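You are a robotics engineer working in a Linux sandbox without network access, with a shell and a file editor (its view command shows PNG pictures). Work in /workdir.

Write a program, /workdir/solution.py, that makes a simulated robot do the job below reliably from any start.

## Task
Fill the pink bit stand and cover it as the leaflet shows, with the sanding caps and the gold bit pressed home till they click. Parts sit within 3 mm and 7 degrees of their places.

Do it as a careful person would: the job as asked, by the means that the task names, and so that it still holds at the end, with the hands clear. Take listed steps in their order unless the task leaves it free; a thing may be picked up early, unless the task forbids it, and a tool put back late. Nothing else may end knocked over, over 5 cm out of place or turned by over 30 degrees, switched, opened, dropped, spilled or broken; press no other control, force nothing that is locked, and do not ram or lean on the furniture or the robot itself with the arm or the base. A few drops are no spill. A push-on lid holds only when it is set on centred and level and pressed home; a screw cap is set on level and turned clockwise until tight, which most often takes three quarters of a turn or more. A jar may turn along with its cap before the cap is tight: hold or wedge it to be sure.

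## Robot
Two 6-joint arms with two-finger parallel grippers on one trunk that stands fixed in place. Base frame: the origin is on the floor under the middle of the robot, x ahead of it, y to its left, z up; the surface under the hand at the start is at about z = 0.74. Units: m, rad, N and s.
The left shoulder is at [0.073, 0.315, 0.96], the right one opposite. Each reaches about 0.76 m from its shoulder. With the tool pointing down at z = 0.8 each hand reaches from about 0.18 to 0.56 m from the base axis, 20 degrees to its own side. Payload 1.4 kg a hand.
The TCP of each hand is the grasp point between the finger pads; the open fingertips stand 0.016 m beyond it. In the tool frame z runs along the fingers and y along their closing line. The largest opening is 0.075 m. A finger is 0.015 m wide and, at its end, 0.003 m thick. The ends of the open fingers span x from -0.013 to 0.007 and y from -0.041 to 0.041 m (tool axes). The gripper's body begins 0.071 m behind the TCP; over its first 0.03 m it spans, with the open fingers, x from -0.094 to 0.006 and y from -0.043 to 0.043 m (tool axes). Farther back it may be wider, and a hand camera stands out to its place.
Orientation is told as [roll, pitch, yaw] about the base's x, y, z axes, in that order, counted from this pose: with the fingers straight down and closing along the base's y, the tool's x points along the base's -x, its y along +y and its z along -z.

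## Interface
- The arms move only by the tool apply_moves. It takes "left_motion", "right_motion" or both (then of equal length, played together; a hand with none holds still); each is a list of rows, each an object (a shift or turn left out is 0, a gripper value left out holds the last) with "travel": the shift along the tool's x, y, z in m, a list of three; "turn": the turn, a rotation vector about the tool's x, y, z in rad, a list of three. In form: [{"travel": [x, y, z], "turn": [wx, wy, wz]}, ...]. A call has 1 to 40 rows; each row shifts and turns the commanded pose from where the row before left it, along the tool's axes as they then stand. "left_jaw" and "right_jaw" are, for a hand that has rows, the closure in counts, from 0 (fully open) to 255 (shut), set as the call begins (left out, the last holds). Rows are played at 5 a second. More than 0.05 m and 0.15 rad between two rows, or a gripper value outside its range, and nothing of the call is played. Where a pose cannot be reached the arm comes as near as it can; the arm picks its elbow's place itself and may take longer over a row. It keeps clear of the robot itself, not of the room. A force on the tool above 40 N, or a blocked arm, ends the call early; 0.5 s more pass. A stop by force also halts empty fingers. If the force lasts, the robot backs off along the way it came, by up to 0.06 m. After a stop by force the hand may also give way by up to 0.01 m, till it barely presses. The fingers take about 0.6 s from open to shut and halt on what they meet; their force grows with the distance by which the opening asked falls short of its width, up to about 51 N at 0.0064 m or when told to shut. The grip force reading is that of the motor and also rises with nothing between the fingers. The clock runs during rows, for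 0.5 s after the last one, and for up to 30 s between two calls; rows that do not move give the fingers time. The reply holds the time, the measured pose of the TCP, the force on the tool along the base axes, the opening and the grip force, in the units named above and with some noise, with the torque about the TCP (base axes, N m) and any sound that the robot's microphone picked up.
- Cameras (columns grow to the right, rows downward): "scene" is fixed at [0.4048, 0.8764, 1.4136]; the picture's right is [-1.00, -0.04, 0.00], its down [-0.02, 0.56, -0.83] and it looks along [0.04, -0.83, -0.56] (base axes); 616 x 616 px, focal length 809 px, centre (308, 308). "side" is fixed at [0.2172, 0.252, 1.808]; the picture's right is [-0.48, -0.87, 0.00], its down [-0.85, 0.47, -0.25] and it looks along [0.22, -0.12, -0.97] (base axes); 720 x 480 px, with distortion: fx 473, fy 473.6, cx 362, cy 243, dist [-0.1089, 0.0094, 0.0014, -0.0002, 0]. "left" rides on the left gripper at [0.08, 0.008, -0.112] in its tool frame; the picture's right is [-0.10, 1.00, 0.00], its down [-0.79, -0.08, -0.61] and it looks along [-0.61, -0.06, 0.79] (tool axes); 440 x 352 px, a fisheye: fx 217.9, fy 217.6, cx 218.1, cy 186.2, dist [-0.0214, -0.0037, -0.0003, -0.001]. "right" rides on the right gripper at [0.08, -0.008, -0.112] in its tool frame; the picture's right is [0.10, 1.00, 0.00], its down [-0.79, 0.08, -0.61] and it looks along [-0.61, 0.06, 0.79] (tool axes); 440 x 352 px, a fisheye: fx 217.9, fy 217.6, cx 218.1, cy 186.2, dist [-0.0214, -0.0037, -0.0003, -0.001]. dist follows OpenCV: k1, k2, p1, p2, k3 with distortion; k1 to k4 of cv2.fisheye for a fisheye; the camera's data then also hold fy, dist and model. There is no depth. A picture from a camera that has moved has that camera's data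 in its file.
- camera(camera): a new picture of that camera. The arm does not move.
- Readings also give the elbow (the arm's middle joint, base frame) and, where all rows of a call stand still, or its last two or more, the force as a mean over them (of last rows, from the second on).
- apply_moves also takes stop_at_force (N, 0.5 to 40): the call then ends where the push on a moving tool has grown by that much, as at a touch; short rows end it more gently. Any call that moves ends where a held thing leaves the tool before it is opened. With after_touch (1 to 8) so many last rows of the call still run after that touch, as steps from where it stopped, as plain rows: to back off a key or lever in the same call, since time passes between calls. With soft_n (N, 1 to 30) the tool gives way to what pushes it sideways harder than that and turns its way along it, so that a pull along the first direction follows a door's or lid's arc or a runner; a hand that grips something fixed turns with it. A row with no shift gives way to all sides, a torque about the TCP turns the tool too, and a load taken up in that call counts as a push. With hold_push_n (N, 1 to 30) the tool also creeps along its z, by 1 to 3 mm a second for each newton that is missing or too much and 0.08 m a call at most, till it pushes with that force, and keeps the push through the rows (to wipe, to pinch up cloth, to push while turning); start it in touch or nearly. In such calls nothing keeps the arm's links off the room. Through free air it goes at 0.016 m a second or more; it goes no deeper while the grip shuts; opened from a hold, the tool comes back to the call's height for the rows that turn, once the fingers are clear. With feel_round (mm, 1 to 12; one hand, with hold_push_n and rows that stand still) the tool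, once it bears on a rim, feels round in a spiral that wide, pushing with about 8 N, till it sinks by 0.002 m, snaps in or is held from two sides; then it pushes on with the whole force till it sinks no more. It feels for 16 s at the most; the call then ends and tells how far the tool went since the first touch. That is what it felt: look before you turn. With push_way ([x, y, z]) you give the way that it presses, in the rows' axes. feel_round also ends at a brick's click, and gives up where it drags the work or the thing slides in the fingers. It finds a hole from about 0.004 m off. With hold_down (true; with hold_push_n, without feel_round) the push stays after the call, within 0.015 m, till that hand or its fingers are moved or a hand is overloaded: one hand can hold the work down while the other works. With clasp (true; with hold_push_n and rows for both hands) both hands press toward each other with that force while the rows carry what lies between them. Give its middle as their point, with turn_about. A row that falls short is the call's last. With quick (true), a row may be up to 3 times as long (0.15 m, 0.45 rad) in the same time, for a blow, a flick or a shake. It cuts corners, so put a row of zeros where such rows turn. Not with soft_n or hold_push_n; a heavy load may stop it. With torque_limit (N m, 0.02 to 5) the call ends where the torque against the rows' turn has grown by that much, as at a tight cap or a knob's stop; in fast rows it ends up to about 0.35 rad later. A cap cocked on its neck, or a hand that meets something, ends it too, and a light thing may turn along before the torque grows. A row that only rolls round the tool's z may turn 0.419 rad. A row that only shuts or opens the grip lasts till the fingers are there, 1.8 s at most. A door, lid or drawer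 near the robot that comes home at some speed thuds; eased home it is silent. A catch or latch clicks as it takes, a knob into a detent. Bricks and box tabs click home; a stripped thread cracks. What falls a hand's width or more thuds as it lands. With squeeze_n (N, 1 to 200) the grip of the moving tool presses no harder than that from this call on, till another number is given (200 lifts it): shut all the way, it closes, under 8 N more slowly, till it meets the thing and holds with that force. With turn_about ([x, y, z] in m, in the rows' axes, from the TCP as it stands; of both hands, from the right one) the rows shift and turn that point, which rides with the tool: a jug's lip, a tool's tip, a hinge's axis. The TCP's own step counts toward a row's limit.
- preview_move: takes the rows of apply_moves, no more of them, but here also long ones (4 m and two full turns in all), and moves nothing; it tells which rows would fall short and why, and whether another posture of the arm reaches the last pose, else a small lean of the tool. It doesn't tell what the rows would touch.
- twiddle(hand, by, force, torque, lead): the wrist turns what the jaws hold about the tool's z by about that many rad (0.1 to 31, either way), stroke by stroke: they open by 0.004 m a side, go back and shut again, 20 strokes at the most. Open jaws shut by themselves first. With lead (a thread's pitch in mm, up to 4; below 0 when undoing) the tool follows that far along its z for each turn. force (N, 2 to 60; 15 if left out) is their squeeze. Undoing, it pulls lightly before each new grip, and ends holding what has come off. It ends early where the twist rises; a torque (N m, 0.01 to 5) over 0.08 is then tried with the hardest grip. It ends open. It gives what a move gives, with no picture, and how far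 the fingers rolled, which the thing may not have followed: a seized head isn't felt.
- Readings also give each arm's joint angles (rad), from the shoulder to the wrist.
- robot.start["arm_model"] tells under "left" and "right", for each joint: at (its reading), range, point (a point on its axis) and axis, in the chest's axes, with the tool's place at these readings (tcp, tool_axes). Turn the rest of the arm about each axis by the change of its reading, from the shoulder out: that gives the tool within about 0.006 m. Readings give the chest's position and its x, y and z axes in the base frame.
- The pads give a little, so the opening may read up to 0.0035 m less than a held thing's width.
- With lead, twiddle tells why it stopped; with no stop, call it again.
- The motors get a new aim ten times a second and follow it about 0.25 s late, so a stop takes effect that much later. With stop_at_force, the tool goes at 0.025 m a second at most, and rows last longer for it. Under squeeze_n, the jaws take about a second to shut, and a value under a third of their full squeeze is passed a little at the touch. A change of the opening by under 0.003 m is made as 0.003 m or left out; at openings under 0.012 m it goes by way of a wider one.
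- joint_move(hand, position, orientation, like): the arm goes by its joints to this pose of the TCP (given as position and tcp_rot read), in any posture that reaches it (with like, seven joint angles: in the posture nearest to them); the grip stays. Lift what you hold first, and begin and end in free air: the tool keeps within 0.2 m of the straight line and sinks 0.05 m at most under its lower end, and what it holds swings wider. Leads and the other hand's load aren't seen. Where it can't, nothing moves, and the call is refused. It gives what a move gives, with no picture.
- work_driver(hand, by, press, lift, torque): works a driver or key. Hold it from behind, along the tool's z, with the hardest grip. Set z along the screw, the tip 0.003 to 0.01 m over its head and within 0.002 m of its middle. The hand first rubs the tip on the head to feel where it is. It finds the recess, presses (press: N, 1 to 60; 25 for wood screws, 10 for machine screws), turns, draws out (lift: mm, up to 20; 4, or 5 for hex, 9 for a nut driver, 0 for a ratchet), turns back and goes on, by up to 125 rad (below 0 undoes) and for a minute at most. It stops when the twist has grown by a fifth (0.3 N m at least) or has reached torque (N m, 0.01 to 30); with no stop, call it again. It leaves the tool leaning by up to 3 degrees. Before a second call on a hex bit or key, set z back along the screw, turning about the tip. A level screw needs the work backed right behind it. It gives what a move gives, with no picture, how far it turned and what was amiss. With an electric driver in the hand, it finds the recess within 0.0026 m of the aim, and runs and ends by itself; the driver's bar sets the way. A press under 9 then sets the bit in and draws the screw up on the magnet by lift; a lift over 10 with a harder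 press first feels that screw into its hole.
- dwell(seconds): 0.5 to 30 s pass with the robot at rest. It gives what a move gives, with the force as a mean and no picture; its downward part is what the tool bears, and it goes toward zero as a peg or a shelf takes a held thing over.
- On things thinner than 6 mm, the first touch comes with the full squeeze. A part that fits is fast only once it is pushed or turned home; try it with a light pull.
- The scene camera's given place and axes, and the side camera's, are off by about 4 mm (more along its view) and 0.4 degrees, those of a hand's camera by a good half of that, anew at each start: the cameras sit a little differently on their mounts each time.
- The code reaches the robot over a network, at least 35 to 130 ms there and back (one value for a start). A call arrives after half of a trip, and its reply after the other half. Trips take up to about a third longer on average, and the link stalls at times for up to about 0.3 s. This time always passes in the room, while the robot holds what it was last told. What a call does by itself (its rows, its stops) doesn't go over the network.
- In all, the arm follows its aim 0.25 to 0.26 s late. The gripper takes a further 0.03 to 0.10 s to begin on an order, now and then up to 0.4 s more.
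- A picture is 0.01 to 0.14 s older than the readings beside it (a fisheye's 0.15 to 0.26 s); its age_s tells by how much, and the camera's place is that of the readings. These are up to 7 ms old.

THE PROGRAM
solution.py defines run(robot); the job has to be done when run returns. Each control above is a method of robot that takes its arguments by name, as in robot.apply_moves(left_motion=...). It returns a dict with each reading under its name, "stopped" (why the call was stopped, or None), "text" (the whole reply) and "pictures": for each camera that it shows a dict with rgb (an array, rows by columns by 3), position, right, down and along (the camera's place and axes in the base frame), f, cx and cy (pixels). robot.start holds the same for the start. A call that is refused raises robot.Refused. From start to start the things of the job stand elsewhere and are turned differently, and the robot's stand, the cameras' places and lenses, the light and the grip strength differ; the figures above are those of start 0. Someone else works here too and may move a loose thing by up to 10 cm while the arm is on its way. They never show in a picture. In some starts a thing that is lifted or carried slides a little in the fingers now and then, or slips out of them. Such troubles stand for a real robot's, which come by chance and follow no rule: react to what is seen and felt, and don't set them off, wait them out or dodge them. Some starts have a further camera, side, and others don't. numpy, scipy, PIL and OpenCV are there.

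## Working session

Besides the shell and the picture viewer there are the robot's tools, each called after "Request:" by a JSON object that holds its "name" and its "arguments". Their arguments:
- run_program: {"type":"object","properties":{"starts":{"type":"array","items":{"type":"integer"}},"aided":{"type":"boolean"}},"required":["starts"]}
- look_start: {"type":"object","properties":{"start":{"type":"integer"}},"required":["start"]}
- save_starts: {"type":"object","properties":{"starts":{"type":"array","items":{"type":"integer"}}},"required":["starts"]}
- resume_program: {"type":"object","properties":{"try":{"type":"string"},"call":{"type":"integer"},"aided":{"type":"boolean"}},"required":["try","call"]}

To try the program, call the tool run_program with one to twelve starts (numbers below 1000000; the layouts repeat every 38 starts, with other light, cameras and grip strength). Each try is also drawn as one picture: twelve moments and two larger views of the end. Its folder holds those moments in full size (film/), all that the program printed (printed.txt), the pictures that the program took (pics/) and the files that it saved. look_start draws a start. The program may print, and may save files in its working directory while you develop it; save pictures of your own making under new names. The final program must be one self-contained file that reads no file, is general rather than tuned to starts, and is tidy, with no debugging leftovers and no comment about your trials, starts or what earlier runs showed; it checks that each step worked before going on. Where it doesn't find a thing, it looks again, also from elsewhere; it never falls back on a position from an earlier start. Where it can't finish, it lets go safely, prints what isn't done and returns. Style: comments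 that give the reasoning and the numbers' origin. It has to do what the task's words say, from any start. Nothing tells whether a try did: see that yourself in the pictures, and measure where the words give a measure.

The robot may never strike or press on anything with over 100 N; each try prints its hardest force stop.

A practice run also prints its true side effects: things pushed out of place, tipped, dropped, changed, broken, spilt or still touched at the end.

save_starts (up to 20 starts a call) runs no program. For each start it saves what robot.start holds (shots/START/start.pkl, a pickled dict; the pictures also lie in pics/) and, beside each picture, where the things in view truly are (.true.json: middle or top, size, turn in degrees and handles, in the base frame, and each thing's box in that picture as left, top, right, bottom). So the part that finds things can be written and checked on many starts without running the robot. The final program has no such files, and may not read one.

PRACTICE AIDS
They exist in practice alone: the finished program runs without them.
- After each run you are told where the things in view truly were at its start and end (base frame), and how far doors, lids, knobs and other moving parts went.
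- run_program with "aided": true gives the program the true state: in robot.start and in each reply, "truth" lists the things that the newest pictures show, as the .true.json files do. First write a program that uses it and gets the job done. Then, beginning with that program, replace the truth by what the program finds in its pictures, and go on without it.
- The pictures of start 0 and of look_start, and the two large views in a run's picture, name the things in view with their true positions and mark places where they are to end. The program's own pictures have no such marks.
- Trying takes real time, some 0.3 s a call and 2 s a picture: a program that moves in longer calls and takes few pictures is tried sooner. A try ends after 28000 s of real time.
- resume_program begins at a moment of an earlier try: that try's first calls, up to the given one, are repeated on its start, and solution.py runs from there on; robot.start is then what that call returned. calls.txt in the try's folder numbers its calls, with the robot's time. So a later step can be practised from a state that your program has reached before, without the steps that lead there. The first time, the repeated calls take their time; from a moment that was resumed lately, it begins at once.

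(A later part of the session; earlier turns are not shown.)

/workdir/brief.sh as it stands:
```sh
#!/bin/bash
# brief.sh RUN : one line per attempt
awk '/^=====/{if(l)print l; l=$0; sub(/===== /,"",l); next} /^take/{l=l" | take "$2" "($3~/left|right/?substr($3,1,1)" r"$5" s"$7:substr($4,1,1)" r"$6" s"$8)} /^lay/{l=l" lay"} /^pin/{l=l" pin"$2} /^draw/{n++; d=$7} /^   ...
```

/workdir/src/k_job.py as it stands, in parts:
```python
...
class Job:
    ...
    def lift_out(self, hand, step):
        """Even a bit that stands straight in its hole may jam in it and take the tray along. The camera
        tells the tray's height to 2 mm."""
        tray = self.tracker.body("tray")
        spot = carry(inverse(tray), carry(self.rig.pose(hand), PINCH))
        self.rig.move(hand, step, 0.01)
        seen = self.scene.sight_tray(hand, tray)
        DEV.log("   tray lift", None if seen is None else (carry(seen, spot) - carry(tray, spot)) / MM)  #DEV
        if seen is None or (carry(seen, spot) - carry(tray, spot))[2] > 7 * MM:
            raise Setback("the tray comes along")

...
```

Request:
{"name": "run_program", "arguments": {"starts": [24,25,29,32,36,37,1000,1001,1002,1003,1004,1005], "aided": true}}

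```text
start 24: the program ran to its end; ended at 1921 s after 1122 calls; force stops 0; side effects: none; picture: runs/047_start24/film.png
truly, at the start (base frame, m): bit stand middle [0.476, 0.032, 0.765], turned 8.0 degrees; orange polisher middle [0.659, 0.358, 0.746], turned -132.0 degrees; blue polisher middle [0.573, 0.311, 0.746], turned -3.0 degrees; green polisher middle [0.544, 0.478, 0.746], turned -57.0 degrees; yellow polisher middle [0.426, 0.245, 0.752], turned 19.0 degrees; pink polisher middle [0.522, 0.242, 0.769], turned -90.0 degrees; white polisher middle [0.574, 0.243, 0.746], turned 179.0 degrees; small mandrel middle [0.522, 0.274, 0.765], turned -90.0 degrees; medium mandrel middle [0.458, 0.306, 0.767], turned -90.0 degrees; large mandrel middle [0.49, 0.338, 0.77], turned -90.0 degrees; purple brush bit middle [0.522, 0.306, 0.767], turned -90.0 degrees; red felt bit middle [0.457, 0.21, 0.746], turned 90.0 degrees; drill handpiece middle [0.577, -0.122, 0.799], turned -91.0 degrees; clear dust cover middle [0.491, -0.229, 0.783], turned -164.0 degrees; small sanding cap middle [0.396, 0.241, 0.745], turned -122.0 degrees; medium sanding cap middle [0.422, 0.33, 0.755], turned -90.0 degrees
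truly, at the end (base frame, m): bit stand middle [0.476, 0.032, 0.765], turned 8.0 degrees; orange polisher middle [0.376, 0.034, 0.767], turned -7.0 degrees; blue polisher middle [0.405, 0.037, 0.77], turned 94.0 degrees; green polisher middle [0.435, 0.042, 0.767], turned 105.0 degrees; yellow polisher middle [0.464, 0.047, 0.767], turned 13.0 degrees; pink polisher middle [0.494, 0.051, 0.77], turned -79.0 degrees; white polisher middle [0.524, 0.055, 0.767], turned -107.0 degrees; small mandrel middle [0.395, 0.004, 0.765], turned -137.0 degrees; medium mandrel middle [0.424, 0.008, 0.768], turned -100.0 degrees; large mandrel middle [0.455, 0.012, 0.77], turned -145.0 degrees; purple brush bit middle [0.484, 0.016, 0.768], turned -85.0 degrees; red felt bit middle [0.514, 0.021, 0.766], turned -137.0 degrees; drill handpiece middle [0.578, 0.047, 0.803], turned -73.0 degrees; clear dust cover middle [0.452, 0.028, 0.787], turned -172.0 degrees; small sanding cap middle [0.395, 0.004, 0.782], turned -171.0 degrees; medium sanding cap middle [0.424, 0.007, 0.784], turned 137.0 degrees
Setback: the blue is no longer where it was
Setback: the large cap cannot be put in as it is held
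All is in its place.
t 1920 cpu 93 calls 1122 views 267

start 25: the program ran to its end; ended at 1982 s after 1194 calls; force stops 0; side effects: none; picture: runs/047_start25/film.png
truly, at the start (base frame, m): bit stand middle [0.473, -0.144, 0.765], turned -122.0 degrees; orange polisher middle [0.496, 0.074, 0.767], turned -93.0 degrees; blue polisher middle [0.605, 0.135, 0.746], turned 176.0 degrees; green polisher middle [0.526, 0.019, 0.76], turned 86.0 degrees; yellow polisher middle [0.564, 0.1, 0.747], turned 49.0 degrees; pink polisher middle [0.424, 0.02, 0.752], turned -179.0 degrees; white polisher middle [0.383, 0.144, 0.746], turned -166.0 degrees; small mandrel middle [0.528, 0.072, 0.765], turned -93.0 degrees; medium mandrel middle [0.576, 0.057, 0.746], turned 171.0 degrees; large mandrel middle [0.499, 0.138, 0.77], turned -93.0 degrees; purple brush bit middle [0.53, 0.104, 0.767], turned -93.0 degrees; red felt bit middle [0.667, -0.33, 0.746], turned -96.0 degrees; drill handpiece middle [0.576, -0.337, 0.799], turned -86.0 degrees; clear dust cover middle [0.497, -0.402, 0.783], turned -86.0 degrees; small sanding cap middle [0.428, 0.053, 0.753], turned -93.0 degrees; medium sanding cap middle [0.444, 0.148, 0.752], turned -18.0 degrees
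truly, at the end (base frame, m): bit stand middle [0.473, -0.144, 0.765], turned -122.0 degrees; orange polisher middle [0.539, -0.067, 0.767], turned -100.0 degrees; blue polisher middle [0.524, -0.094, 0.77], turned -58.0 degrees; green polisher middle [0.508, -0.119, 0.767], turned 130.0 degrees; yellow polisher middle [0.491, -0.144, 0.767], turned 63.0 degrees; pink polisher middle [0.475, -0.17, 0.769], turned 53.0 degrees; white polisher middle [0.459, -0.195, 0.767], turned -98.0 degrees; medium mandrel middle [0.488, -0.089, 0.768], turned -115.0 degrees; large mandrel middle [0.472, -0.114, 0.77], turned -144.0 degrees; purple brush bit middle [0.456, -0.14, 0.768], turned -107.0 degrees; red felt bit middle [0.44, -0.165, 0.767], turned 83.0 degrees; drill handpiece middle [0.418, -0.231, 0.803], turned -77.0 degrees; clear dust cover middle [0.486, -0.124, 0.787], turned -122.0 degrees; small sanding cap middle [0.504, -0.064, 0.782], turned 58.0 degrees; medium sanding cap middle [0.488, -0.09, 0.784], turned 97.0 degrees; large sanding cap middle [0.472, -0.113, 0.786], turned -58.0 degrees
All is in its place.
t 1982 cpu 101 calls 1194 views 296

start 29: the program ran to its end; ended at 1973 s after 1054 calls; force stops 0; side effects: none; picture: runs/047_start29/film.png
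truly, at the start (base frame, m): bit stand middle [0.469, -0.143, 0.765], turned -85.0 degrees; orange polisher middle [0.592, 0.1, 0.746], turned -173.0 degrees; blue polisher middle [0.524, 0.026, 0.768], turned 0.0 degrees; green polisher middle [0.62, 0.159, 0.746], turned -156.0 degrees; yellow polisher middle [0.429, 0.098, 0.752], turned 19.0 degrees; pink polisher middle [0.563, 0.048, 0.747], turned 70.0 degrees; white polisher middle [0.458, 0.138, 0.767], turned -90.0 degrees; small mandrel middle [0.522, 0.074, 0.765], turned -90.0 degrees; medium mandrel middle [0.432, 0.048, 0.752], turned -8.0 degrees; large mandrel middle [0.401, 0.108, 0.748], turned -101.0 degrees; purple brush bit middle [0.409, 0.141, 0.752], turned 157.0 degrees; red felt bit middle [0.464, 0.015, 0.746], turned 85.0 degrees; drill handpiece middle [0.575, -0.335, 0.799], turned -90.0 degrees; clear dust cover middle [0.418, -0.409, 0.781], turned 89.0 degrees; small sanding cap middle [0.499, 0.016, 0.745], turned -44.0 degrees; medium sanding cap middle [0.551, 0.129, 0.752], turned 26.0 degrees
truly, at the end (base frame, m): bit stand middle [0.469, -0.143, 0.765], turned -85.0 degrees; orange polisher middle [0.476, -0.043, 0.767], turned -19.0 degrees; blue polisher middle [0.479, -0.073, 0.77], turned -84.0 degrees; green polisher middle [0.482, -0.103, 0.767], turned 90.0 degrees; yellow polisher middle [0.484, -0.133, 0.767], turned 89.0 degrees; pink polisher middle [0.487, -0.162, 0.77], turned 100.0 degrees; white polisher middle [0.49, -0.192, 0.767], turned -97.0 degrees; small mandrel middle [0.447, -0.061, 0.765], turned -108.0 degrees; medium mandrel middle [0.448, -0.09, 0.767], turned 53.0 degrees; large mandrel middle [0.451, -0.121, 0.77], turned 139.0 degrees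; purple brush bit middle [0.454, -0.151, 0.768], turned 103.0 degrees; red felt bit middle [0.457, -0.181, 0.767], turned 151.0 degrees; drill handpiece middle [0.479, -0.247, 0.803], turned -74.0 degrees; clear dust cover middle [0.467, -0.12, 0.787], turned 95.0 degrees; small sanding cap middle [0.447, -0.062, 0.782], turned 90.0 degrees; medium sanding cap middle [0.448, -0.09, 0.784], turned 150.0 degrees
Setback: the left arm stopped: stopped in row 2 (left hand): the held thing left the tool; the commanded pose is now the measured one
Setback: the fingers did not close on the small cap
All is in its place.
t 1973 cpu 105 calls 1054 views 270

start 32: the program ran to its end; ended at 1815 s after 1109 calls; force stops 0; side effects: none; picture: runs/047_start32/film.png
truly, at the start (base frame, m): bit stand middle [0.431, -0.173, 0.765], turned -172.0 degrees; orange polisher middle [0.549, 0.205, 0.746], turned -155.0 degrees; blue polisher middle [0.522, 0.138, 0.769], turned -90.0 degrees; green polisher middle [0.447, 0.015, 0.746], turned 86.0 degrees; yellow polisher middle [0.501, 0.001, 0.746], turned 88.0 degrees; pink polisher middle [0.522, 0.042, 0.769], turned -90.0 degrees; white polisher middle [0.458, 0.138, 0.767], turned -90.0 degrees; small mandrel middle [0.522, 0.074, 0.765], turned -90.0 degrees; medium mandrel middle [0.556, 0.088, 0.747], turned 125.0 degrees; large mandrel middle [0.49, 0.138, 0.77], turned -90.0 degrees; purple brush bit middle [0.556, 0.135, 0.747], turned 54.0 degrees; red felt bit middle [0.458, 0.074, 0.766], turned -90.0 degrees; drill handpiece middle [0.562, -0.316, 0.799], turned -76.0 degrees; clear dust cover middle [0.419, -0.44, 0.782], turned -17.0 degrees; small sanding cap middle [0.405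, 0.063, 0.751], turned -81.0 degrees; medium sanding cap middle [0.416, 0.136, 0.752], turned -61.0 degrees
truly, at the end (base frame, m): bit stand middle [0.431, -0.173, 0.765], turned -172.0 degrees; orange polisher middle [0.532, -0.175, 0.767], turned 29.0 degrees; blue polisher middle [0.502, -0.179, 0.769], turned -146.0 degrees; green polisher middle [0.472, -0.183, 0.767], turned 13.0 degrees; yellow polisher middle [0.442, -0.188, 0.767], turned 72.0 degrees; pink polisher middle [0.413, -0.192, 0.769], turned -164.0 degrees; white polisher middle [0.383, -0.196, 0.767], turned -157.0 degrees; medium mandrel middle [0.482, -0.149, 0.768], turned 14.0 degrees; large mandrel middle [0.452, -0.155, 0.77], turned -150.0 degrees; purple brush bit middle [0.423, -0.158, 0.768], turned 12.0 degrees; red felt bit middle [0.393, -0.162, 0.767], turned -71.0 degrees; drill handpiece middle [0.328, -0.187, 0.803], turned -4.0 degrees; clear dust cover middle [0.455, -0.17, 0.787], turned 7.0 degrees; small sanding cap middle [0.514, -0.147, 0.782], turned 137.0 degrees; medium sanding cap middle [0.482, -0.149, 0.785], turned 106.0 degrees; large sanding cap middle [0.452, -0.156, 0.787], turned -77.0 degrees
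Setback: the fingers did not close on the green
All is in its place.
t 1815 cpu 89 calls 1109 views 256

start 36: the program ran to its end; ended at 2055 s after 1214 calls; force stops 0; side effects: none; picture: runs/047_start36/film.png
truly, at the start (base frame, m): bit stand middle [0.487, -0.136, 0.765], turned 154.0 degrees; orange polisher middle [0.49, 0.074, 0.767], turned -90.0 degrees; blue polisher middle [0.55, 0.135, 0.752], turned -7.0 degrees; green polisher middle [0.458, 0.042, 0.767], turned -90.0 degrees; yellow polisher middle [0.559, 0.041, 0.752], turned -119.0 degrees; pink polisher middle [0.543, 0.018, 0.747], turned 9.0 degrees; white polisher middle [0.42, 0.158, 0.747], turned -133.0 degrees; small mandrel middle [0.522, 0.074, 0.765], turned -90.0 degrees; medium mandrel middle [0.489, 0.168, 0.746], turned 84.0 degrees; large mandrel middle [0.49, 0.138, 0.77], turned -90.0 degrees; purple brush bit middle [0.553, 0.082, 0.752], turned 180.0 degrees; red felt bit middle [0.458, 0.074, 0.766], turned -90.0 degrees; drill handpiece middle [0.575, -0.335, 0.799], turned -90.0 degrees; clear dust cover middle [0.445, -0.419, 0.783], turned -150.0 degrees; small sanding cap middle [0.396, 0.056, 0.745], turned 76.0 degrees; medium sanding cap middle [0.422, 0.13, 0.755], turned -90.0 degrees
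truly, at the end (base frame, m): bit stand middle [0.487, -0.136, 0.765], turned 154.0 degrees; orange polisher middle [0.57, -0.194, 0.767], turned -121.0 degrees; blue polisher middle [0.543, -0.18, 0.769], turned 159.0 degrees; green polisher middle [0.516, -0.167, 0.767], turned -152.0 degrees; yellow polisher middle [0.489, -0.155, 0.767], turned -1.0 degrees; pink polisher middle [0.462, -0.141, 0.769], turned -99.0 degrees; white polisher middle [0.436, -0.128, 0.767], turned 9.0 degrees; small mandrel middle [0.571, -0.158, 0.766], turned -116.0 degrees; medium mandrel middle [0.543, -0.145, 0.768], turned 125.0 degrees; large mandrel middle [0.516, -0.131, 0.77], turned -115.0 degrees; purple brush bit middle [0.49, -0.119, 0.768], turned 50.0 degrees; red felt bit middle [0.462, -0.105, 0.767], turned -104.0 degrees; drill handpiece middle [0.394, -0.091, 0.803], turned -26.0 degrees; clear dust cover middle [0.51, -0.146, 0.787], turned -26.0 degrees; small sanding cap middle [0.571, -0.158, 0.782], turned -115.0 degrees; medium sanding cap middle [0.542, -0.144, 0.784], turned -97.0 degrees
Setback: the pink cannot be put in as it is held
Setback: the pink is not in its place
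Setback: the small cap cannot be put in as it is held
All is in its place.
t 2055 cpu 105 calls 1214 views 283

start 37: the program ran to its end; ended at 1897 s after 1093 calls; force stops 0; side effects: none; picture: runs/047_start37/film.png
truly, at the start (base frame, m): bit stand middle [0.458, -0.016, 0.765], turned 22.0 degrees; orange polisher middle [0.547, 0.213, 0.752], turned 159.0 degrees; blue polisher middle [0.551, 0.184, 0.752], turned 159.0 degrees; green polisher middle [0.429, 0.121, 0.752], turned -118.0 degrees; yellow polisher middle [0.427, 0.223, 0.752], turned -177.0 degrees; pink polisher middle [0.522, 0.142, 0.769], turned -90.0 degrees; white polisher middle [0.458, 0.238, 0.767], turned -90.0 degrees; small mandrel middle [0.522, 0.174, 0.765], turned -90.0 degrees; medium mandrel middle [0.522, 0.262, 0.747], turned -93.0 degrees; large mandrel middle [0.411, 0.258, 0.754], turned 9.0 degrees; purple brush bit middle [0.536, 0.094, 0.746], turned -82.0 degrees; red felt bit middle [0.557, 0.249, 0.747], turned 67.0 degrees; drill handpiece middle [0.575, -0.235, 0.799], turned -90.0 degrees; clear dust cover middle [0.4, -0.326, 0.782], turned -31.0 degrees; small sanding cap middle [0.429, 0.158, 0.751], turned 105.0 degrees; medium sanding cap middle [0.566, 0.139, 0.748], turned -14.0 degrees
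truly, at the end (base frame, m): bit stand middle [0.458, -0.016, 0.765], turned 22.0 degrees; orange polisher middle [0.36, -0.039, 0.767], turned -2.0 degrees; blue polisher middle [0.387, -0.028, 0.77], turned 118.0 degrees; green polisher middle [0.416, -0.016, 0.767], turned 179.0 degrees; yellow polisher middle [0.443, -0.005, 0.767], turned 6.0 degrees; pink polisher middle [0.471, 0.007, 0.769], turned -84.0 degrees; white polisher middle [0.498, 0.018, 0.767], turned -160.0 degrees; medium mandrel middle [0.414, -0.051, 0.768], turned 45.0 degrees; large mandrel middle [0.441, -0.039, 0.77], turned 98.0 degrees; purple brush bit middle [0.469, -0.029, 0.767], turned -91.0 degrees; red felt bit middle [0.496, -0.017, 0.766], turned 38.0 degrees; drill handpiece middle [0.553, 0.024, 0.803], turned -72.0 degrees; clear dust cover middle [0.436, -0.024, 0.787], turned 22.0 degrees; small sanding cap middle [0.385, -0.062, 0.782], turned 87.0 degrees; medium sanding cap middle [0.415, -0.051, 0.784], turned 96.0 degrees; large sanding cap middle [0.44, -0.039, 0.786], turned -145.0 degrees
All is in its place.
t 1897 cpu 100 calls 1093 views 278

start 1000: the program ran to its end; ended at 3105 s after 1531 calls; force stops 0; side effects: none; picture: runs/047_start1000/film.png
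truly, at the start (base frame, m): bit stand middle [0.474, 0.079, 0.765], turned 180.0 degrees; orange polisher middle [0.592, 0.215, 0.746], turned -74.0 degrees; blue polisher middle [0.633, 0.279, 0.746], turned 156.0 degrees; green polisher middle [0.499, 0.232, 0.766], turned -149.0 degrees; yellow polisher middle [0.54, 0.306, 0.767], turned -90.0 degrees; pink polisher middle [0.615, 0.244, 0.747], turned 103.0 degrees; white polisher middle [0.508, 0.338, 0.767], turned -90.0 degrees; small mandrel middle [0.572, 0.274, 0.765], turned -90.0 degrees; medium mandrel middle [0.513, 0.392, 0.746], turned -103.0 degrees; large mandrel middle [0.635, 0.321, 0.748], turned 17.0 degrees; purple brush bit middle [0.54, 0.274, 0.767], turned 68.0 degrees; red felt bit middle [0.508, 0.274, 0.766], turned -90.0 degrees; drill handpiece middle [0.637, -0.099, 0.799], turned -81.0 degrees; clear dust cover middle [0.515, -0.161, 0.783], turned 47.0 degrees; small sanding cap middle [0.472, 0.25, 0.753], turned -90.0 degrees; medium sanding cap middle [0.472, 0.33, 0.755], turned -90.0 degrees
truly, at the end (base frame, m): bit stand middle [0.475, 0.079, 0.765], turned 180.0 degrees; orange polisher middle [0.575, 0.062, 0.767], turned -113.0 degrees; blue polisher middle [0.545, 0.062, 0.769], turned 157.0 degrees; green polisher middle [0.515, 0.063, 0.767], turned -55.0 degrees; yellow polisher middle [0.485, 0.063, 0.767], turned 34.0 degrees; pink polisher middle [0.455, 0.063, 0.769], turned 65.0 degrees; white polisher middle [0.425, 0.064, 0.767], turned -142.0 degrees; medium mandrel middle [0.529, 0.095, 0.768], turned 24.0 degrees; large mandrel middle [0.5, 0.094, 0.77], turned -135.0 degrees; purple brush bit middle [0.47, 0.096, 0.768], turned 78.0 degrees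; red felt bit middle [0.44, 0.096, 0.766], turned -105.0 degrees; drill handpiece middle [0.372, 0.08, 0.803], turned -55.0 degrees; clear dust cover middle [0.501, 0.08, 0.787], turned 0.0 degrees; small sanding cap middle [0.559, 0.095, 0.783], turned -105.0 degrees; medium sanding cap middle [0.528, 0.094, 0.785], turned 48.0 degrees; large sanding cap middle [0.5, 0.094, 0.786], turned 75.0 degrees
Setback: the left arm stopped: stopped in row 2 (left hand): the held thing left the tool; the commanded pose is now the measured one
Setback: the green has to be taken anew
Setback: the left arm stopped: stopped in row 11 (left hand): the held thing left the tool; the commanded pose is now the measured one
Setback: the green has to be taken anew
Setback: the left arm stopped: stopped in row 8 (left hand): the held thing left the tool; the commanded pose is now the measured one
Setback: the right arm stopped: stopped in row 3 (right hand): the held thing left the tool; the commanded pose is now the measured one
Setback: the fingers did not close on the small cap
Setback: the fingers did not close on the small cap
All is in its place.
t 3105 cpu 165 calls 1531 views 412

start 1001: the program ran to its end; ended at 2206 s after 1212 calls; force stops 0; side effects: none; picture: runs/047_start1001/film.png
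truly, at the start (base frame, m): bit stand middle [0.466, -0.059, 0.765], turned 154.0 degrees; orange polisher middle [0.573, 0.118, 0.746], turned 77.0 degrees; blue polisher middle [0.502, 0.301, 0.746], turned -4.0 degrees; green polisher middle [0.43, 0.146, 0.752], turned -170.0 degrees; yellow polisher middle [0.582, 0.249, 0.746], turned -176.0 degrees; pink polisher middle [0.522, 0.142, 0.769], turned -90.0 degrees; white polisher middle [0.458, 0.238, 0.767], turned -90.0 degrees; small mandrel middle [0.522, 0.174, 0.765], turned -90.0 degrees; medium mandrel middle [0.586, 0.21, 0.746], turned 165.0 degrees; large mandrel middle [0.409, 0.264, 0.753], turned -2.0 degrees; purple brush bit middle [0.493, 0.222, 0.768], turned 30.0 degrees; red felt bit middle [0.553, 0.176, 0.752], turned 7.0 degrees; drill handpiece middle [0.571, -0.218, 0.799], turned -86.0 degrees; clear dust cover middle [0.442, -0.32, 0.781], turned -53.0 degrees; small sanding cap middle [0.501, 0.116, 0.745], turned -145.0 degrees; medium sanding cap middle [0.422, 0.23, 0.755], turned -90.0 degrees
truly, at the end (base frame, m): bit stand middle [0.467, -0.059, 0.765], turned 154.0 degrees; orange polisher middle [0.549, -0.118, 0.767], turned 28.0 degrees; blue polisher middle [0.522, -0.104, 0.769], turned 19.0 degrees; green polisher middle [0.495, -0.091, 0.767], turned 79.0 degrees; yellow polisher middle [0.468, -0.078, 0.767], turned 148.0 degrees; pink polisher middle [0.441, -0.064, 0.77], turned -20.0 degrees; white polisher middle [0.414, -0.051, 0.767], turned 47.0 degrees; small mandrel middle [0.55, -0.083, 0.765], turned -137.0 degrees; medium mandrel middle [0.523, -0.07, 0.767], turned 178.0 degrees; large mandrel middle [0.496, -0.056, 0.77], turned 29.0 degrees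; purple brush bit middle [0.469, -0.042, 0.767], turned 17.0 degrees; red felt bit middle [0.442, -0.029, 0.766], turned 9.0 degrees; drill handpiece middle [0.374, -0.014, 0.803], turned -57.0 degrees; clear dust cover middle [0.49, -0.07, 0.787], turned -26.0 degrees; small sanding cap middle [0.55, -0.084, 0.782], turned 75.0 degrees; medium sanding cap middle [0.523, -0.071, 0.784], turned -122.0 degrees
Setback: the left arm stopped: stopped in row 13 (left hand): the held thing left the tool; the commanded pose is now the measured one
All is in its place.
t 2206 cpu 113 calls 1212 views 314

start 1002: the program ran to its end; ended at 2307 s after 1298 calls; force stops 0; side effects: none; picture: runs/047_start1002/film.png
truly, at the start (base frame, m): bit stand middle [0.485, -0.003, 0.765], turned -10.0 degrees; orange polisher middle [0.621, 0.25, 0.745], turned 148.0 degrees; blue polisher middle [0.507, 0.159, 0.746], turned -77.0 degrees; green polisher middle [0.616, 0.208, 0.746], turned 178.0 degrees; yellow polisher middle [0.435, 0.137, 0.746], turned 80.0 degrees; pink polisher middle [0.614, 0.292, 0.746], turned 137.0 degrees; white polisher middle [0.537, 0.259, 0.767], turned -163.0 degrees; small mandrel middle [0.572, 0.224, 0.765], turned -90.0 degrees; medium mandrel middle [0.508, 0.256, 0.767], turned -90.0 degrees; large mandrel middle [0.571, 0.173, 0.764], turned -107.0 degrees; purple brush bit middle [0.458, 0.31, 0.747], turned -136.0 degrees; red felt bit middle [0.5, 0.359, 0.746], turned -77.0 degrees; drill handpiece middle [0.623, -0.19, 0.799], turned -87.0 degrees; clear dust cover middle [0.544, -0.254, 0.783], turned -87.0 degrees; small sanding cap middle [0.485, 0.238, 0.751], turned 2.0 degrees; medium sanding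 cap middle [0.472, 0.28, 0.755], turned -90.0 degrees
truly, at the end (base frame, m): bit stand middle [0.486, -0.009, 0.765], turned -13.0 degrees; orange polisher middle [0.393, 0.029, 0.767], turned 175.0 degrees; blue polisher middle [0.422, 0.022, 0.77], turned 142.0 degrees; green polisher middle [0.45, 0.015, 0.767], turned 54.0 degrees; yellow polisher middle [0.48, 0.009, 0.767], turned 62.0 degrees; pink polisher middle [0.509, 0.002, 0.77], turned 3.0 degrees; white polisher middle [0.538, -0.005, 0.767], turned 160.0 degrees; medium mandrel middle [0.429, -0.012, 0.768], turned -112.0 degrees; large mandrel middle [0.458, -0.019, 0.77], turned 122.0 degrees; purple brush bit middle [0.488, -0.026, 0.768], turned 22.0 degrees; red felt bit middle [0.517, -0.032, 0.766], turned 172.0 degrees; drill handpiece middle [0.586, -0.032, 0.803], turned -73.0 degrees; clear dust cover middle [0.462, -0.003, 0.787], turned -13.0 degrees; small sanding cap middle [0.401, -0.006, 0.782], turned -30.0 degrees; medium sanding cap middle [0.429, -0.011, 0.784], turned -112.0 degrees; large sanding cap middle [0.458, -0.019, 0.786], turned -58.0 degrees
Setback: a straight move is out of reach
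All is in its place.
t 2307 cpu 118 calls 1298 views 323

start 1003: the program ran to its end; ended at 1887 s after 1162 calls; force stops 0; side effects: none; picture: runs/047_start1003/film.png
truly, at the start (base frame, m): bit stand middle [0.448, -0.108, 0.765], turned 6.0 degrees; orange polisher middle [0.422, 0.02, 0.752], turned -145.0 degrees; blue polisher middle [0.571, 0.084, 0.746], turned -156.0 degrees; green polisher middle [0.458, 0.042, 0.767], turned -90.0 degrees; yellow polisher middle [0.401, 0.081, 0.752], turned 102.0 degrees; pink polisher middle [0.659, 0.192, 0.746], turned -108.0 degrees; white polisher middle [0.458, 0.138, 0.767], turned -90.0 degrees; small mandrel middle [0.522, 0.074, 0.765], turned -90.0 degrees; medium mandrel middle [0.458, 0.106, 0.767], turned -90.0 degrees; large mandrel middle [0.566, 0.11, 0.748], turned 131.0 degrees; purple brush bit middle [0.395, 0.159, 0.746], turned 121.0 degrees; red felt bit middle [0.458, 0.074, 0.766], turned -90.0 degrees; drill handpiece middle [0.575, -0.335, 0.799], turned -90.0 degrees; clear dust cover middle [0.461, -0.423, 0.783], turned -51.0 degrees; small sanding cap middle [0.422, 0.05, 0.753], turned -90.0 degrees; medium sanding cap middle [0.422, 0.13, 0.755], turned -90.0 degrees
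truly, at the end (base frame, m): bit stand middle [0.448, -0.108, 0.765], turned 6.0 degrees; orange polisher middle [0.348, -0.102, 0.767], turned -169.0 degrees; blue polisher middle [0.378, -0.099, 0.769], turned -99.0 degrees; green polisher middle [0.407, -0.096, 0.767], turned -60.0 degrees; yellow polisher middle [0.437, -0.093, 0.767], turned 32.0 degrees; pink polisher middle [0.468, -0.09, 0.77], turned 11.0 degrees; white polisher middle [0.497, -0.087, 0.767], turned -124.0 degrees; small mandrel middle [0.366, -0.133, 0.766], turned -163.0 degrees; medium mandrel middle [0.395, -0.13, 0.768], turned -65.0 degrees; large mandrel middle [0.425, -0.127, 0.77], turned 171.0 degrees; purple brush bit middle [0.455, -0.124, 0.768], turned 41.0 degrees; red felt bit middle [0.485, -0.12, 0.766], turned -99.0 degrees; drill handpiece middle [0.551, -0.097, 0.803], turned -54.0 degrees; clear dust cover middle [0.424, -0.111, 0.787], turned 6.0 degrees; small sanding cap middle [0.365, -0.133, 0.782], turned -147.0 degrees; medium sanding cap middle [0.395, -0.13, 0.784], turned -153.0 degrees
Setback: the large cap cannot be put in as it is held
All is in its place.
t 1886 cpu 91 calls 1162 views 266

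start 1004: the program ran to its end; ended at 1969 s after 1276 calls; force stops 0; side effects: none; picture: runs/047_start1004/film.png
truly, at the start (base frame, m): bit stand middle [0.488, -0.044, 0.765], turned 170.0 degrees; orange polisher middle [0.583, 0.183, 0.746], turned 8.0 degrees; blue polisher middle [0.585, 0.149, 0.746], turned -13.0 degrees; green polisher middle [0.415, 0.167, 0.752], turned 131.0 degrees; yellow polisher middle [0.49, 0.206, 0.767], turned -90.0 degrees; pink polisher middle [0.537, 0.116, 0.746], turned 91.0 degrees; white polisher middle [0.458, 0.238, 0.767], turned -90.0 degrees; small mandrel middle [0.522, 0.174, 0.765], turned -90.0 degrees; medium mandrel middle [0.412, 0.204, 0.752], turned -176.0 degrees; large mandrel middle [0.49, 0.238, 0.77], turned -90.0 degrees; purple brush bit middle [0.522, 0.206, 0.767], turned -90.0 degrees; red felt bit middle [0.555, 0.207, 0.747], turned 122.0 degrees; drill handpiece middle [0.575, -0.235, 0.799], turned -90.0 degrees; clear dust cover middle [0.43, -0.306, 0.782], turned -117.0 degrees; small sanding cap middle [0.442, 0.107, 0.745], turned -51.0 degrees; medium sanding cap middle [0.377, 0.114, 0.747], turned -122.0 degrees
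truly, at the end (base frame, m): bit stand middle [0.488, -0.044, 0.765], turned 170.0 degrees; orange polisher middle [0.583, -0.076, 0.767], turned -55.0 degrees; blue polisher middle [0.554, -0.071, 0.769], turned 126.0 degrees; green polisher middle [0.525, -0.066, 0.767], turned 65.0 degrees; yellow polisher middle [0.495, -0.061, 0.767], turned -38.0 degrees; pink polisher middle [0.464, -0.056, 0.77], turned 24.0 degrees; white polisher middle [0.435, -0.051, 0.767], turned -144.0 degrees; medium mandrel middle [0.544, -0.037, 0.768], turned -25.0 degrees; large mandrel middle [0.515, -0.032, 0.77], turned -169.0 degrees; purple brush bit middle [0.485, -0.027, 0.768], turned -71.0 degrees; red felt bit middle [0.455, -0.022, 0.766], turned -175.0 degrees; drill handpiece middle [0.386, -0.027, 0.803], turned -58.0 degrees; clear dust cover middle [0.512, -0.048, 0.787], turned -9.0 degrees; small sanding cap middle [0.575, -0.043, 0.782], turned -72.0 degrees; medium sanding cap middle [0.543, -0.037, 0.784], turned 49.0 degrees; large sanding cap middle [0.516, -0.033, 0.786], turned 39.0 degrees
All is in its place.
t 1969 cpu 94 calls 1276 views 279

start 1005: the program ran to its end; ended at 1909 s after 1125 calls; force stops 0; side effects: none; picture: runs/047_start1005/film.png
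truly, at the start (base frame, m): bit stand middle [0.472, -0.006, 0.765], turned 143.0 degrees; orange polisher middle [0.609, 0.229, 0.747], turned 34.0 degrees; blue polisher middle [0.612, 0.186, 0.747], turned 43.0 degrees; green polisher middle [0.545, 0.168, 0.746], turned 86.0 degrees; yellow polisher middle [0.6, 0.272, 0.752], turned 158.0 degrees; pink polisher middle [0.446, 0.188, 0.746], turned -43.0 degrees; white polisher middle [0.465, 0.31, 0.752], turned -49.0 degrees; small mandrel middle [0.572, 0.224, 0.765], turned -90.0 degrees; medium mandrel middle [0.508, 0.256, 0.767], turned -90.0 degrees; large mandrel middle [0.615, 0.305, 0.753], turned -71.0 degrees; purple brush bit middle [0.572, 0.256, 0.767], turned -90.0 degrees; red felt bit middle [0.508, 0.224, 0.766], turned -90.0 degrees; drill handpiece middle [0.625, -0.185, 0.799], turned -90.0 degrees; clear dust cover middle [0.469, -0.264, 0.782], turned -25.0 degrees; small sanding cap middle [0.472, 0.2, 0.753], turned -90.0 degrees; medium sanding cap middle [0.475, 0.174, 0.752], turned 130.0 degrees
truly, at the end (base frame, m): bit stand middle [0.472, -0.006, 0.765], turned 143.0 degrees; orange polisher middle [0.542, -0.078, 0.767], turned 58.0 degrees; blue polisher middle [0.518, -0.06, 0.769], turned 89.0 degrees; green polisher middle [0.493, -0.042, 0.767], turned 90.0 degrees; yellow polisher middle [0.47, -0.024, 0.767], turned 78.0 degrees; pink polisher middle [0.445, -0.006, 0.77], turned 8.0 degrees; white polisher middle [0.421, 0.011, 0.767], turned -47.0 degrees; small mandrel middle [0.55, -0.044, 0.766], turned -110.0 degrees; medium mandrel middle [0.525, -0.027, 0.767], turned -60.0 degrees; large mandrel middle [0.501, -0.007, 0.77], turned 46.0 degrees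; purple brush bit middle [0.476, 0.01, 0.768], turned -117.0 degrees; red felt bit middle [0.453, 0.028, 0.767], turned -120.0 degrees; drill handpiece middle [0.388, 0.056, 0.803], turned -51.0 degrees; clear dust cover middle [0.491, -0.02, 0.787], turned -37.0 degrees; small sanding cap middle [0.55, -0.044, 0.782], turned -113.0 degrees; medium sanding cap middle [0.525, -0.028, 0.784], turned -118.0 degrees
Setback: the medium cap is no longer where it was
All is in its place.
t 1909 cpu 96 calls 1125 views 264
```

```bash
cd /workdir; cat t_tray.py; OMP_NUM_THREADS=1 python t_tray.py 047; OMP_NUM_THREADS=1 python t_tray.py 046; grep -h "tray lift" runs/047*/log.txt | tr -d '\n' | sed 's/   tray lift//g'; echo; grep -c "tray lift" runs/047*/log.txt | tr '\n' ' '; for s in 1000 1002 36; do ./brief.sh 047_start$s; done
```

```text
import sys,glob,pickle,numpy as np
for r in sorted(sum((glob.glob('runs/'+a+'_*') for a in sys.argv[1:]),[])):
    fs=sorted(glob.glob(r+'/views/*.pkl'))
    if len(fs)<20: continue
    a=pickle.load(open(fs[15],'rb'))['bodies'].get('tray'); b=pickle.load(open(fs[-1],'rb'))['bodies'].get('tray')
    if a is None: continue
    M=np.linalg.inv(a)@b; print(r,'moved',round(np.linalg.norm(M[:2,3])*1000),'turn',round(np.degrees(np.arctan2(M[1,0],M[0,0]))),'draws',open(r+'/log.txt').read().count('\npin '))
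runs/047_start1000 moved 69 turn -15 draws 5
runs/047_start1001 moved 9 turn 9 draws 1
runs/047_start1002 moved 88 turn 27 draws 1
runs/047_start1003 moved 1 turn 0 draws 0
runs/047_start1004 moved 10 turn 3 draws 0
runs/047_start1005 moved 3 turn -1 draws 0
runs/047_start24 moved 1 turn 1 draws 0
runs/047_start25 moved 5 turn 3 draws 0
runs/047_start29 moved 9 turn -4 draws 0
runs/047_start32 moved 5 turn 1 draws 0
runs/047_start36 moved 2 turn -1 draws 0
runs/047_start37 moved 7 turn -2 draws 0
runs/046_start12 moved 12 turn 11 draws 1
runs/046_start24 moved 2 turn 0 draws 0
runs/046_start25 moved 2 turn 1 draws 0
runs/046_start26 moved 29 turn 0 draws 1
runs/046_start27 moved 2 turn 0 draws 0
runs/046_start29 moved 7 turn -2 draws 0
runs/046_start3 moved 29 turn 2 draws 1
runs/046_start30 moved 18 turn 6 draws 0
runs/046_start31 moved 10 turn 4 draws 1
runs/046_start32 moved 5 turn 0 draws 0
runs/046_start33 moved 16 turn 7 draws 1
runs/046_start34 moved 12 turn -10 draws 1
 [0.7 0.3 1.2] [0.4 0.8 1.1] [ 0.3 -0.6  1.2] [0.2 0.  0.8] [ 0.8 -0.   0.3] [0.4 0.1 0.3] [-0.2  0.2  0.7] [-0.4 -1.8  1. ] [ 0.3 -0.2  0.9] [ 1.1 -1.7  1.2] [-0.  -0.1  1.1] [0.6 0.5 0.1] [ 0.  -0.2  0.3] [-0.  -0.1  1.1] [-0.7 -1.3  0.7] [-0.7  0.9  1.5] [ 0.7 -0.5  1.4] [ 0.7 -0.8  0.6] [ 0.3 -0.6  0.7] [ 0.1 -1.7  0.6] [0.4 1.4 0.7] [0.2 0.2 0.7] [ 0.2 -0.2  0.5] [-0.1 -2.   0.9] [ 1.  -0.1  1.2] [-0.  -1.4  0.3] [-0.   0.4  0.1] [ 0.2 -1.   0.8] [ 0.4 -0.5  0.5] [-0.1  0.3  1.2] [ 0.3 -0.5  0.2] [-0.4 -0.4  0.9] [1.  0.7 0.3] [ 0.6 -1.2 -0.1] [ 0.3 -0.   1.5] [-0.2 -0.1  0.9] [0.2 0.6 0.7] [-0.4 -0.8  0.7] [0.2 0.2 1.2] [0. 0. 1.] [-0.1 -0.8  0.3] [0.1 1.2 1.1] [-0.4 -0.2  0.9] [0.2 0.2 0.9] [ 0.3 -0.2  0.3] [ 0.6 -0.4  1.4] [-1.  -1.6  0.7] [-0.8  0.4  1.4] [-0.4  0.2  1.3] [ 0.6 -0.5  1.7]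 [-0.1  0.2  1.1] [ 0.7 -0.7  1.3] [ 0.6 -0.5  1. ] [ 0.2 -0.8  1.3] [ 0.2 -0.7  1. ] [ 0.3 -0.3  0.4] [ 1.1  1.  -0.3] [ 0.2  0.9 -0.2] [ 0.5 -0.2  1.2]
runs/047_start1000/log.txt:4 runs/047_start1001/log.txt:4 runs/047_start1002/log.txt:3 runs/047_start1003/log.txt:6 runs/047_start1004/log.txt:6 runs/047_start1005/log.txt:5 runs/047_start24/log.txt:6 runs/047_start25/log.txt:5 runs/047_start29/log.txt:3 runs/047_start32/log.txt:7 runs/047_start36/log.txt:6 runs/047_start37/log.txt:4 green 1 t 86.3 | take green l r0.02 s4 pin0.35 SLIP draw2:2.1 !left arm stopped: stopped in row 2 (left han !green has to be taken anew
orange 1 t 170.8 | take orange l r0.17 s-139 lay
green 2 t 272.7 | take green l r0.03 s10 pin0.35 SLIP draw7:3.2 !left arm stopped: stopped in row 11 (left ha !green has to be taken anew
orange 2 t 401.4 | take orange l r0.06 s55 p seat
blue 1 t 520.4 | take blue l r0.36 s48 lay
blue 2 t 568.3 | take blue l r0.06 s51 p seat
green 3 t 636.3 | take green l r0.03 s-7 pin0.3 draw47:41.2 p p p seat
yellow 1 t 1156.0 | take yellow l r0.01 s13 SLIP !left arm stopped: stopped in row 8 (left han
white 1 t 1237.8 | take white l r0.01 s10 p seat
pink 1 t 1305.0 | take pink l r0.22 s-156 lay
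pink 2 t 1347.2 | take pink l r0.07 s54 p p p p seat
yellow 2 t 1438.2 | take yellow l r0.08 s53 p p p p p seat
small mandrel 1 t 1551.3 | take small l r0.13 s-6 pin0.14 draw18:43.5 p seat
medium mandrel 1 t 1814.9 | take medium l r0.05 s-94 lay
medium mandrel 2 t 1861.7 | take medium l r0.08 s50 p seat
large mandrel 1 t 1963.6 | take large l r0.07 s58 p seat
medium cap 1 t 2029.6 | take medium l r0.02 s15 p seat CLICK seat
small cap 1 t 2116.9 | take small r r0.31 s107 SLIP !right arm stopped: stopped in row 3 (right h !fingers did not close on the small cap
small cap 2 t 2159.4 | take small l r0.07 s-20 !fingers did not close on the small cap
large cap 1 t 2198.6 | take large l r0.02 s91 lay
large cap 2 t 2242.9 | take large l r0.05 s54 p seat CLICK seat
small cap 3 t 2334.6 | take small l r0.06 s-91 lay
small cap 4 t 2414.7 | take small l r0.17 s58 p seat CLICK seat
purple 1 t 2497.6 | take purple l r0.01 s7 pin0.17 draw18:41.7 p seat
red 1 t 2748.8 | take red l r0.01 s0 p seat
cover 1 t 2853.4
handpiece 1 t 2938.3 | take handpiece r r0.03 s42 p
gold 1 t 3004.0 | take gold l r0.01 s10 p CLICK seat
orange 1 t 86.3 | take orange l r0.22 s123 lay
orange 2 t 143.4 | take orange l r0.06 s52 p seat
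blue 1 t 216.3 | take blue r r0.11 s-41 lay
blue 2 t 269.7 | take blue r r0.06 s50 p seat
green 1 t 339.8 | take green l r0.18 s-86 lay
green 2 t 388.7 | take green l r0.07 s55 p seat
white 1 t 456.6 | take white l r0.05 s-18 pin0.14 draw26:41.0 !a straight move is out of reach lay
yellow 1 t 786.8 | take yellow l r0.05 s89 lay
yellow 2 t 866.4 | take yellow l r0.06 s53 p p seat
pink 1 t 944.8 | take pink l r0.05 s-109 lay
pink 2 t 991.5 | take pink l r0.08 s56 p seat
white 2 t 1064.7 | take white l r0.14 s52 p seat
small mandrel 1 t 1130.3 | take small l r0.03 s23 p p seat
medium mandrel 1 t 1203.7 | take medium l r0.01 s14 p seat
large mandrel 1 t 1268.9 | take large l r0.05 s-53 lay
large mandrel 2 t 1313.0 | take large l r0.06 s54 p seat
medium cap 1 t 1383.2 | take medium l r0.02 s-3 p seat CLICK seat
small cap 1 t 1484.6 | take small l r0.11 s-35 lay
small cap 2 t 1531.0 | take small l r0.11 s53 p seat CLICK seat
large cap 1 t 1637.3 | take large l r0.06 s58 p seat CLICK seat
purple 1 t 1745.8 | take purple l r0.04 s-85 lay
purple 2 t 1789.4 | take purple l r0.07 s53 p seat
red 1 t 1860.2 | take red l r0.03 s-88 lay
red 2 t 1909.3 | take red r r0.07 s54 p seat
cover 1 t 1991.1
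handpiece 1 t 2141.9 | take handpiece r r0.02 s40 p
gold 1 t 2205.9 | take gold l r0.03 s45 p p CLICK seat
orange 1 t 77.2 | take orange r r0.01 s27 p seat
green 1 t 157.2 | take green r r0.01 s19 p seat
blue 1 t 233.7 | take blue l r0.13 s-87 lay
blue 2 t 289.4 | take blue r r0.08 s55 p seat
yellow 1 t 367.5 | take yellow l r0.04 s-56 lay
yellow 2 t 416.0 | take yellow l r0.06 s53 p seat
pink 1 t 476.2 | take pink r r0.15 s60 !pink cannot be put in as it is held lay
pink 2 t 539.8 | take pink r r0.07 s53 p seat seat !pink is not in its place
white 1 t 623.5 | take white l r0.04 s-87 lay
white 2 t 675.7 | take white l r0.05 s48 p p p p p seat
pink 3 t 774.9 | take pink r r0.01 s5 p p p p p seat
small mandrel 1 t 881.5 | take small r r0.03 s32 p seat
large mandrel 1 t 954.5 | take large r r0.02 s37 p p seat
medium mandrel 1 t 1039.6 | take medium l r0.19 s-109 lay
medium mandrel 2 t 1090.9 | take medium r r0.12 s60 p p seat
medium cap 1 t 1167.3 | take medium r r0.03 s27 p seat CLICK seat
large cap 1 t 1268.9 | take large r r0.02 s22 p seat CLICK seat
small cap 1 t 1371.1 | take small r r0.09 s108 lay
small cap 2 t 1429.5 | take small r r0.11 s53 !small cap cannot be put in as it is held lay
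small cap 3 t 1487.8 | take small r r0.12 s54 p seat CLICK seat
red 1 t 1582.2 | take red r r0.02 s22 p seat
purple 1 t 1659.5 | take purple l r0.14 s73 lay
purple 2 t 1713.7 | take purple l r0.06 s53 p seat
cover 1 t 1779.5
handpiece 1 t 1892.4 | take handpiece r r0.01 s20 p
gold 1 t 1957.9 | take gold r r0.01 s23 p CLICK seat
```

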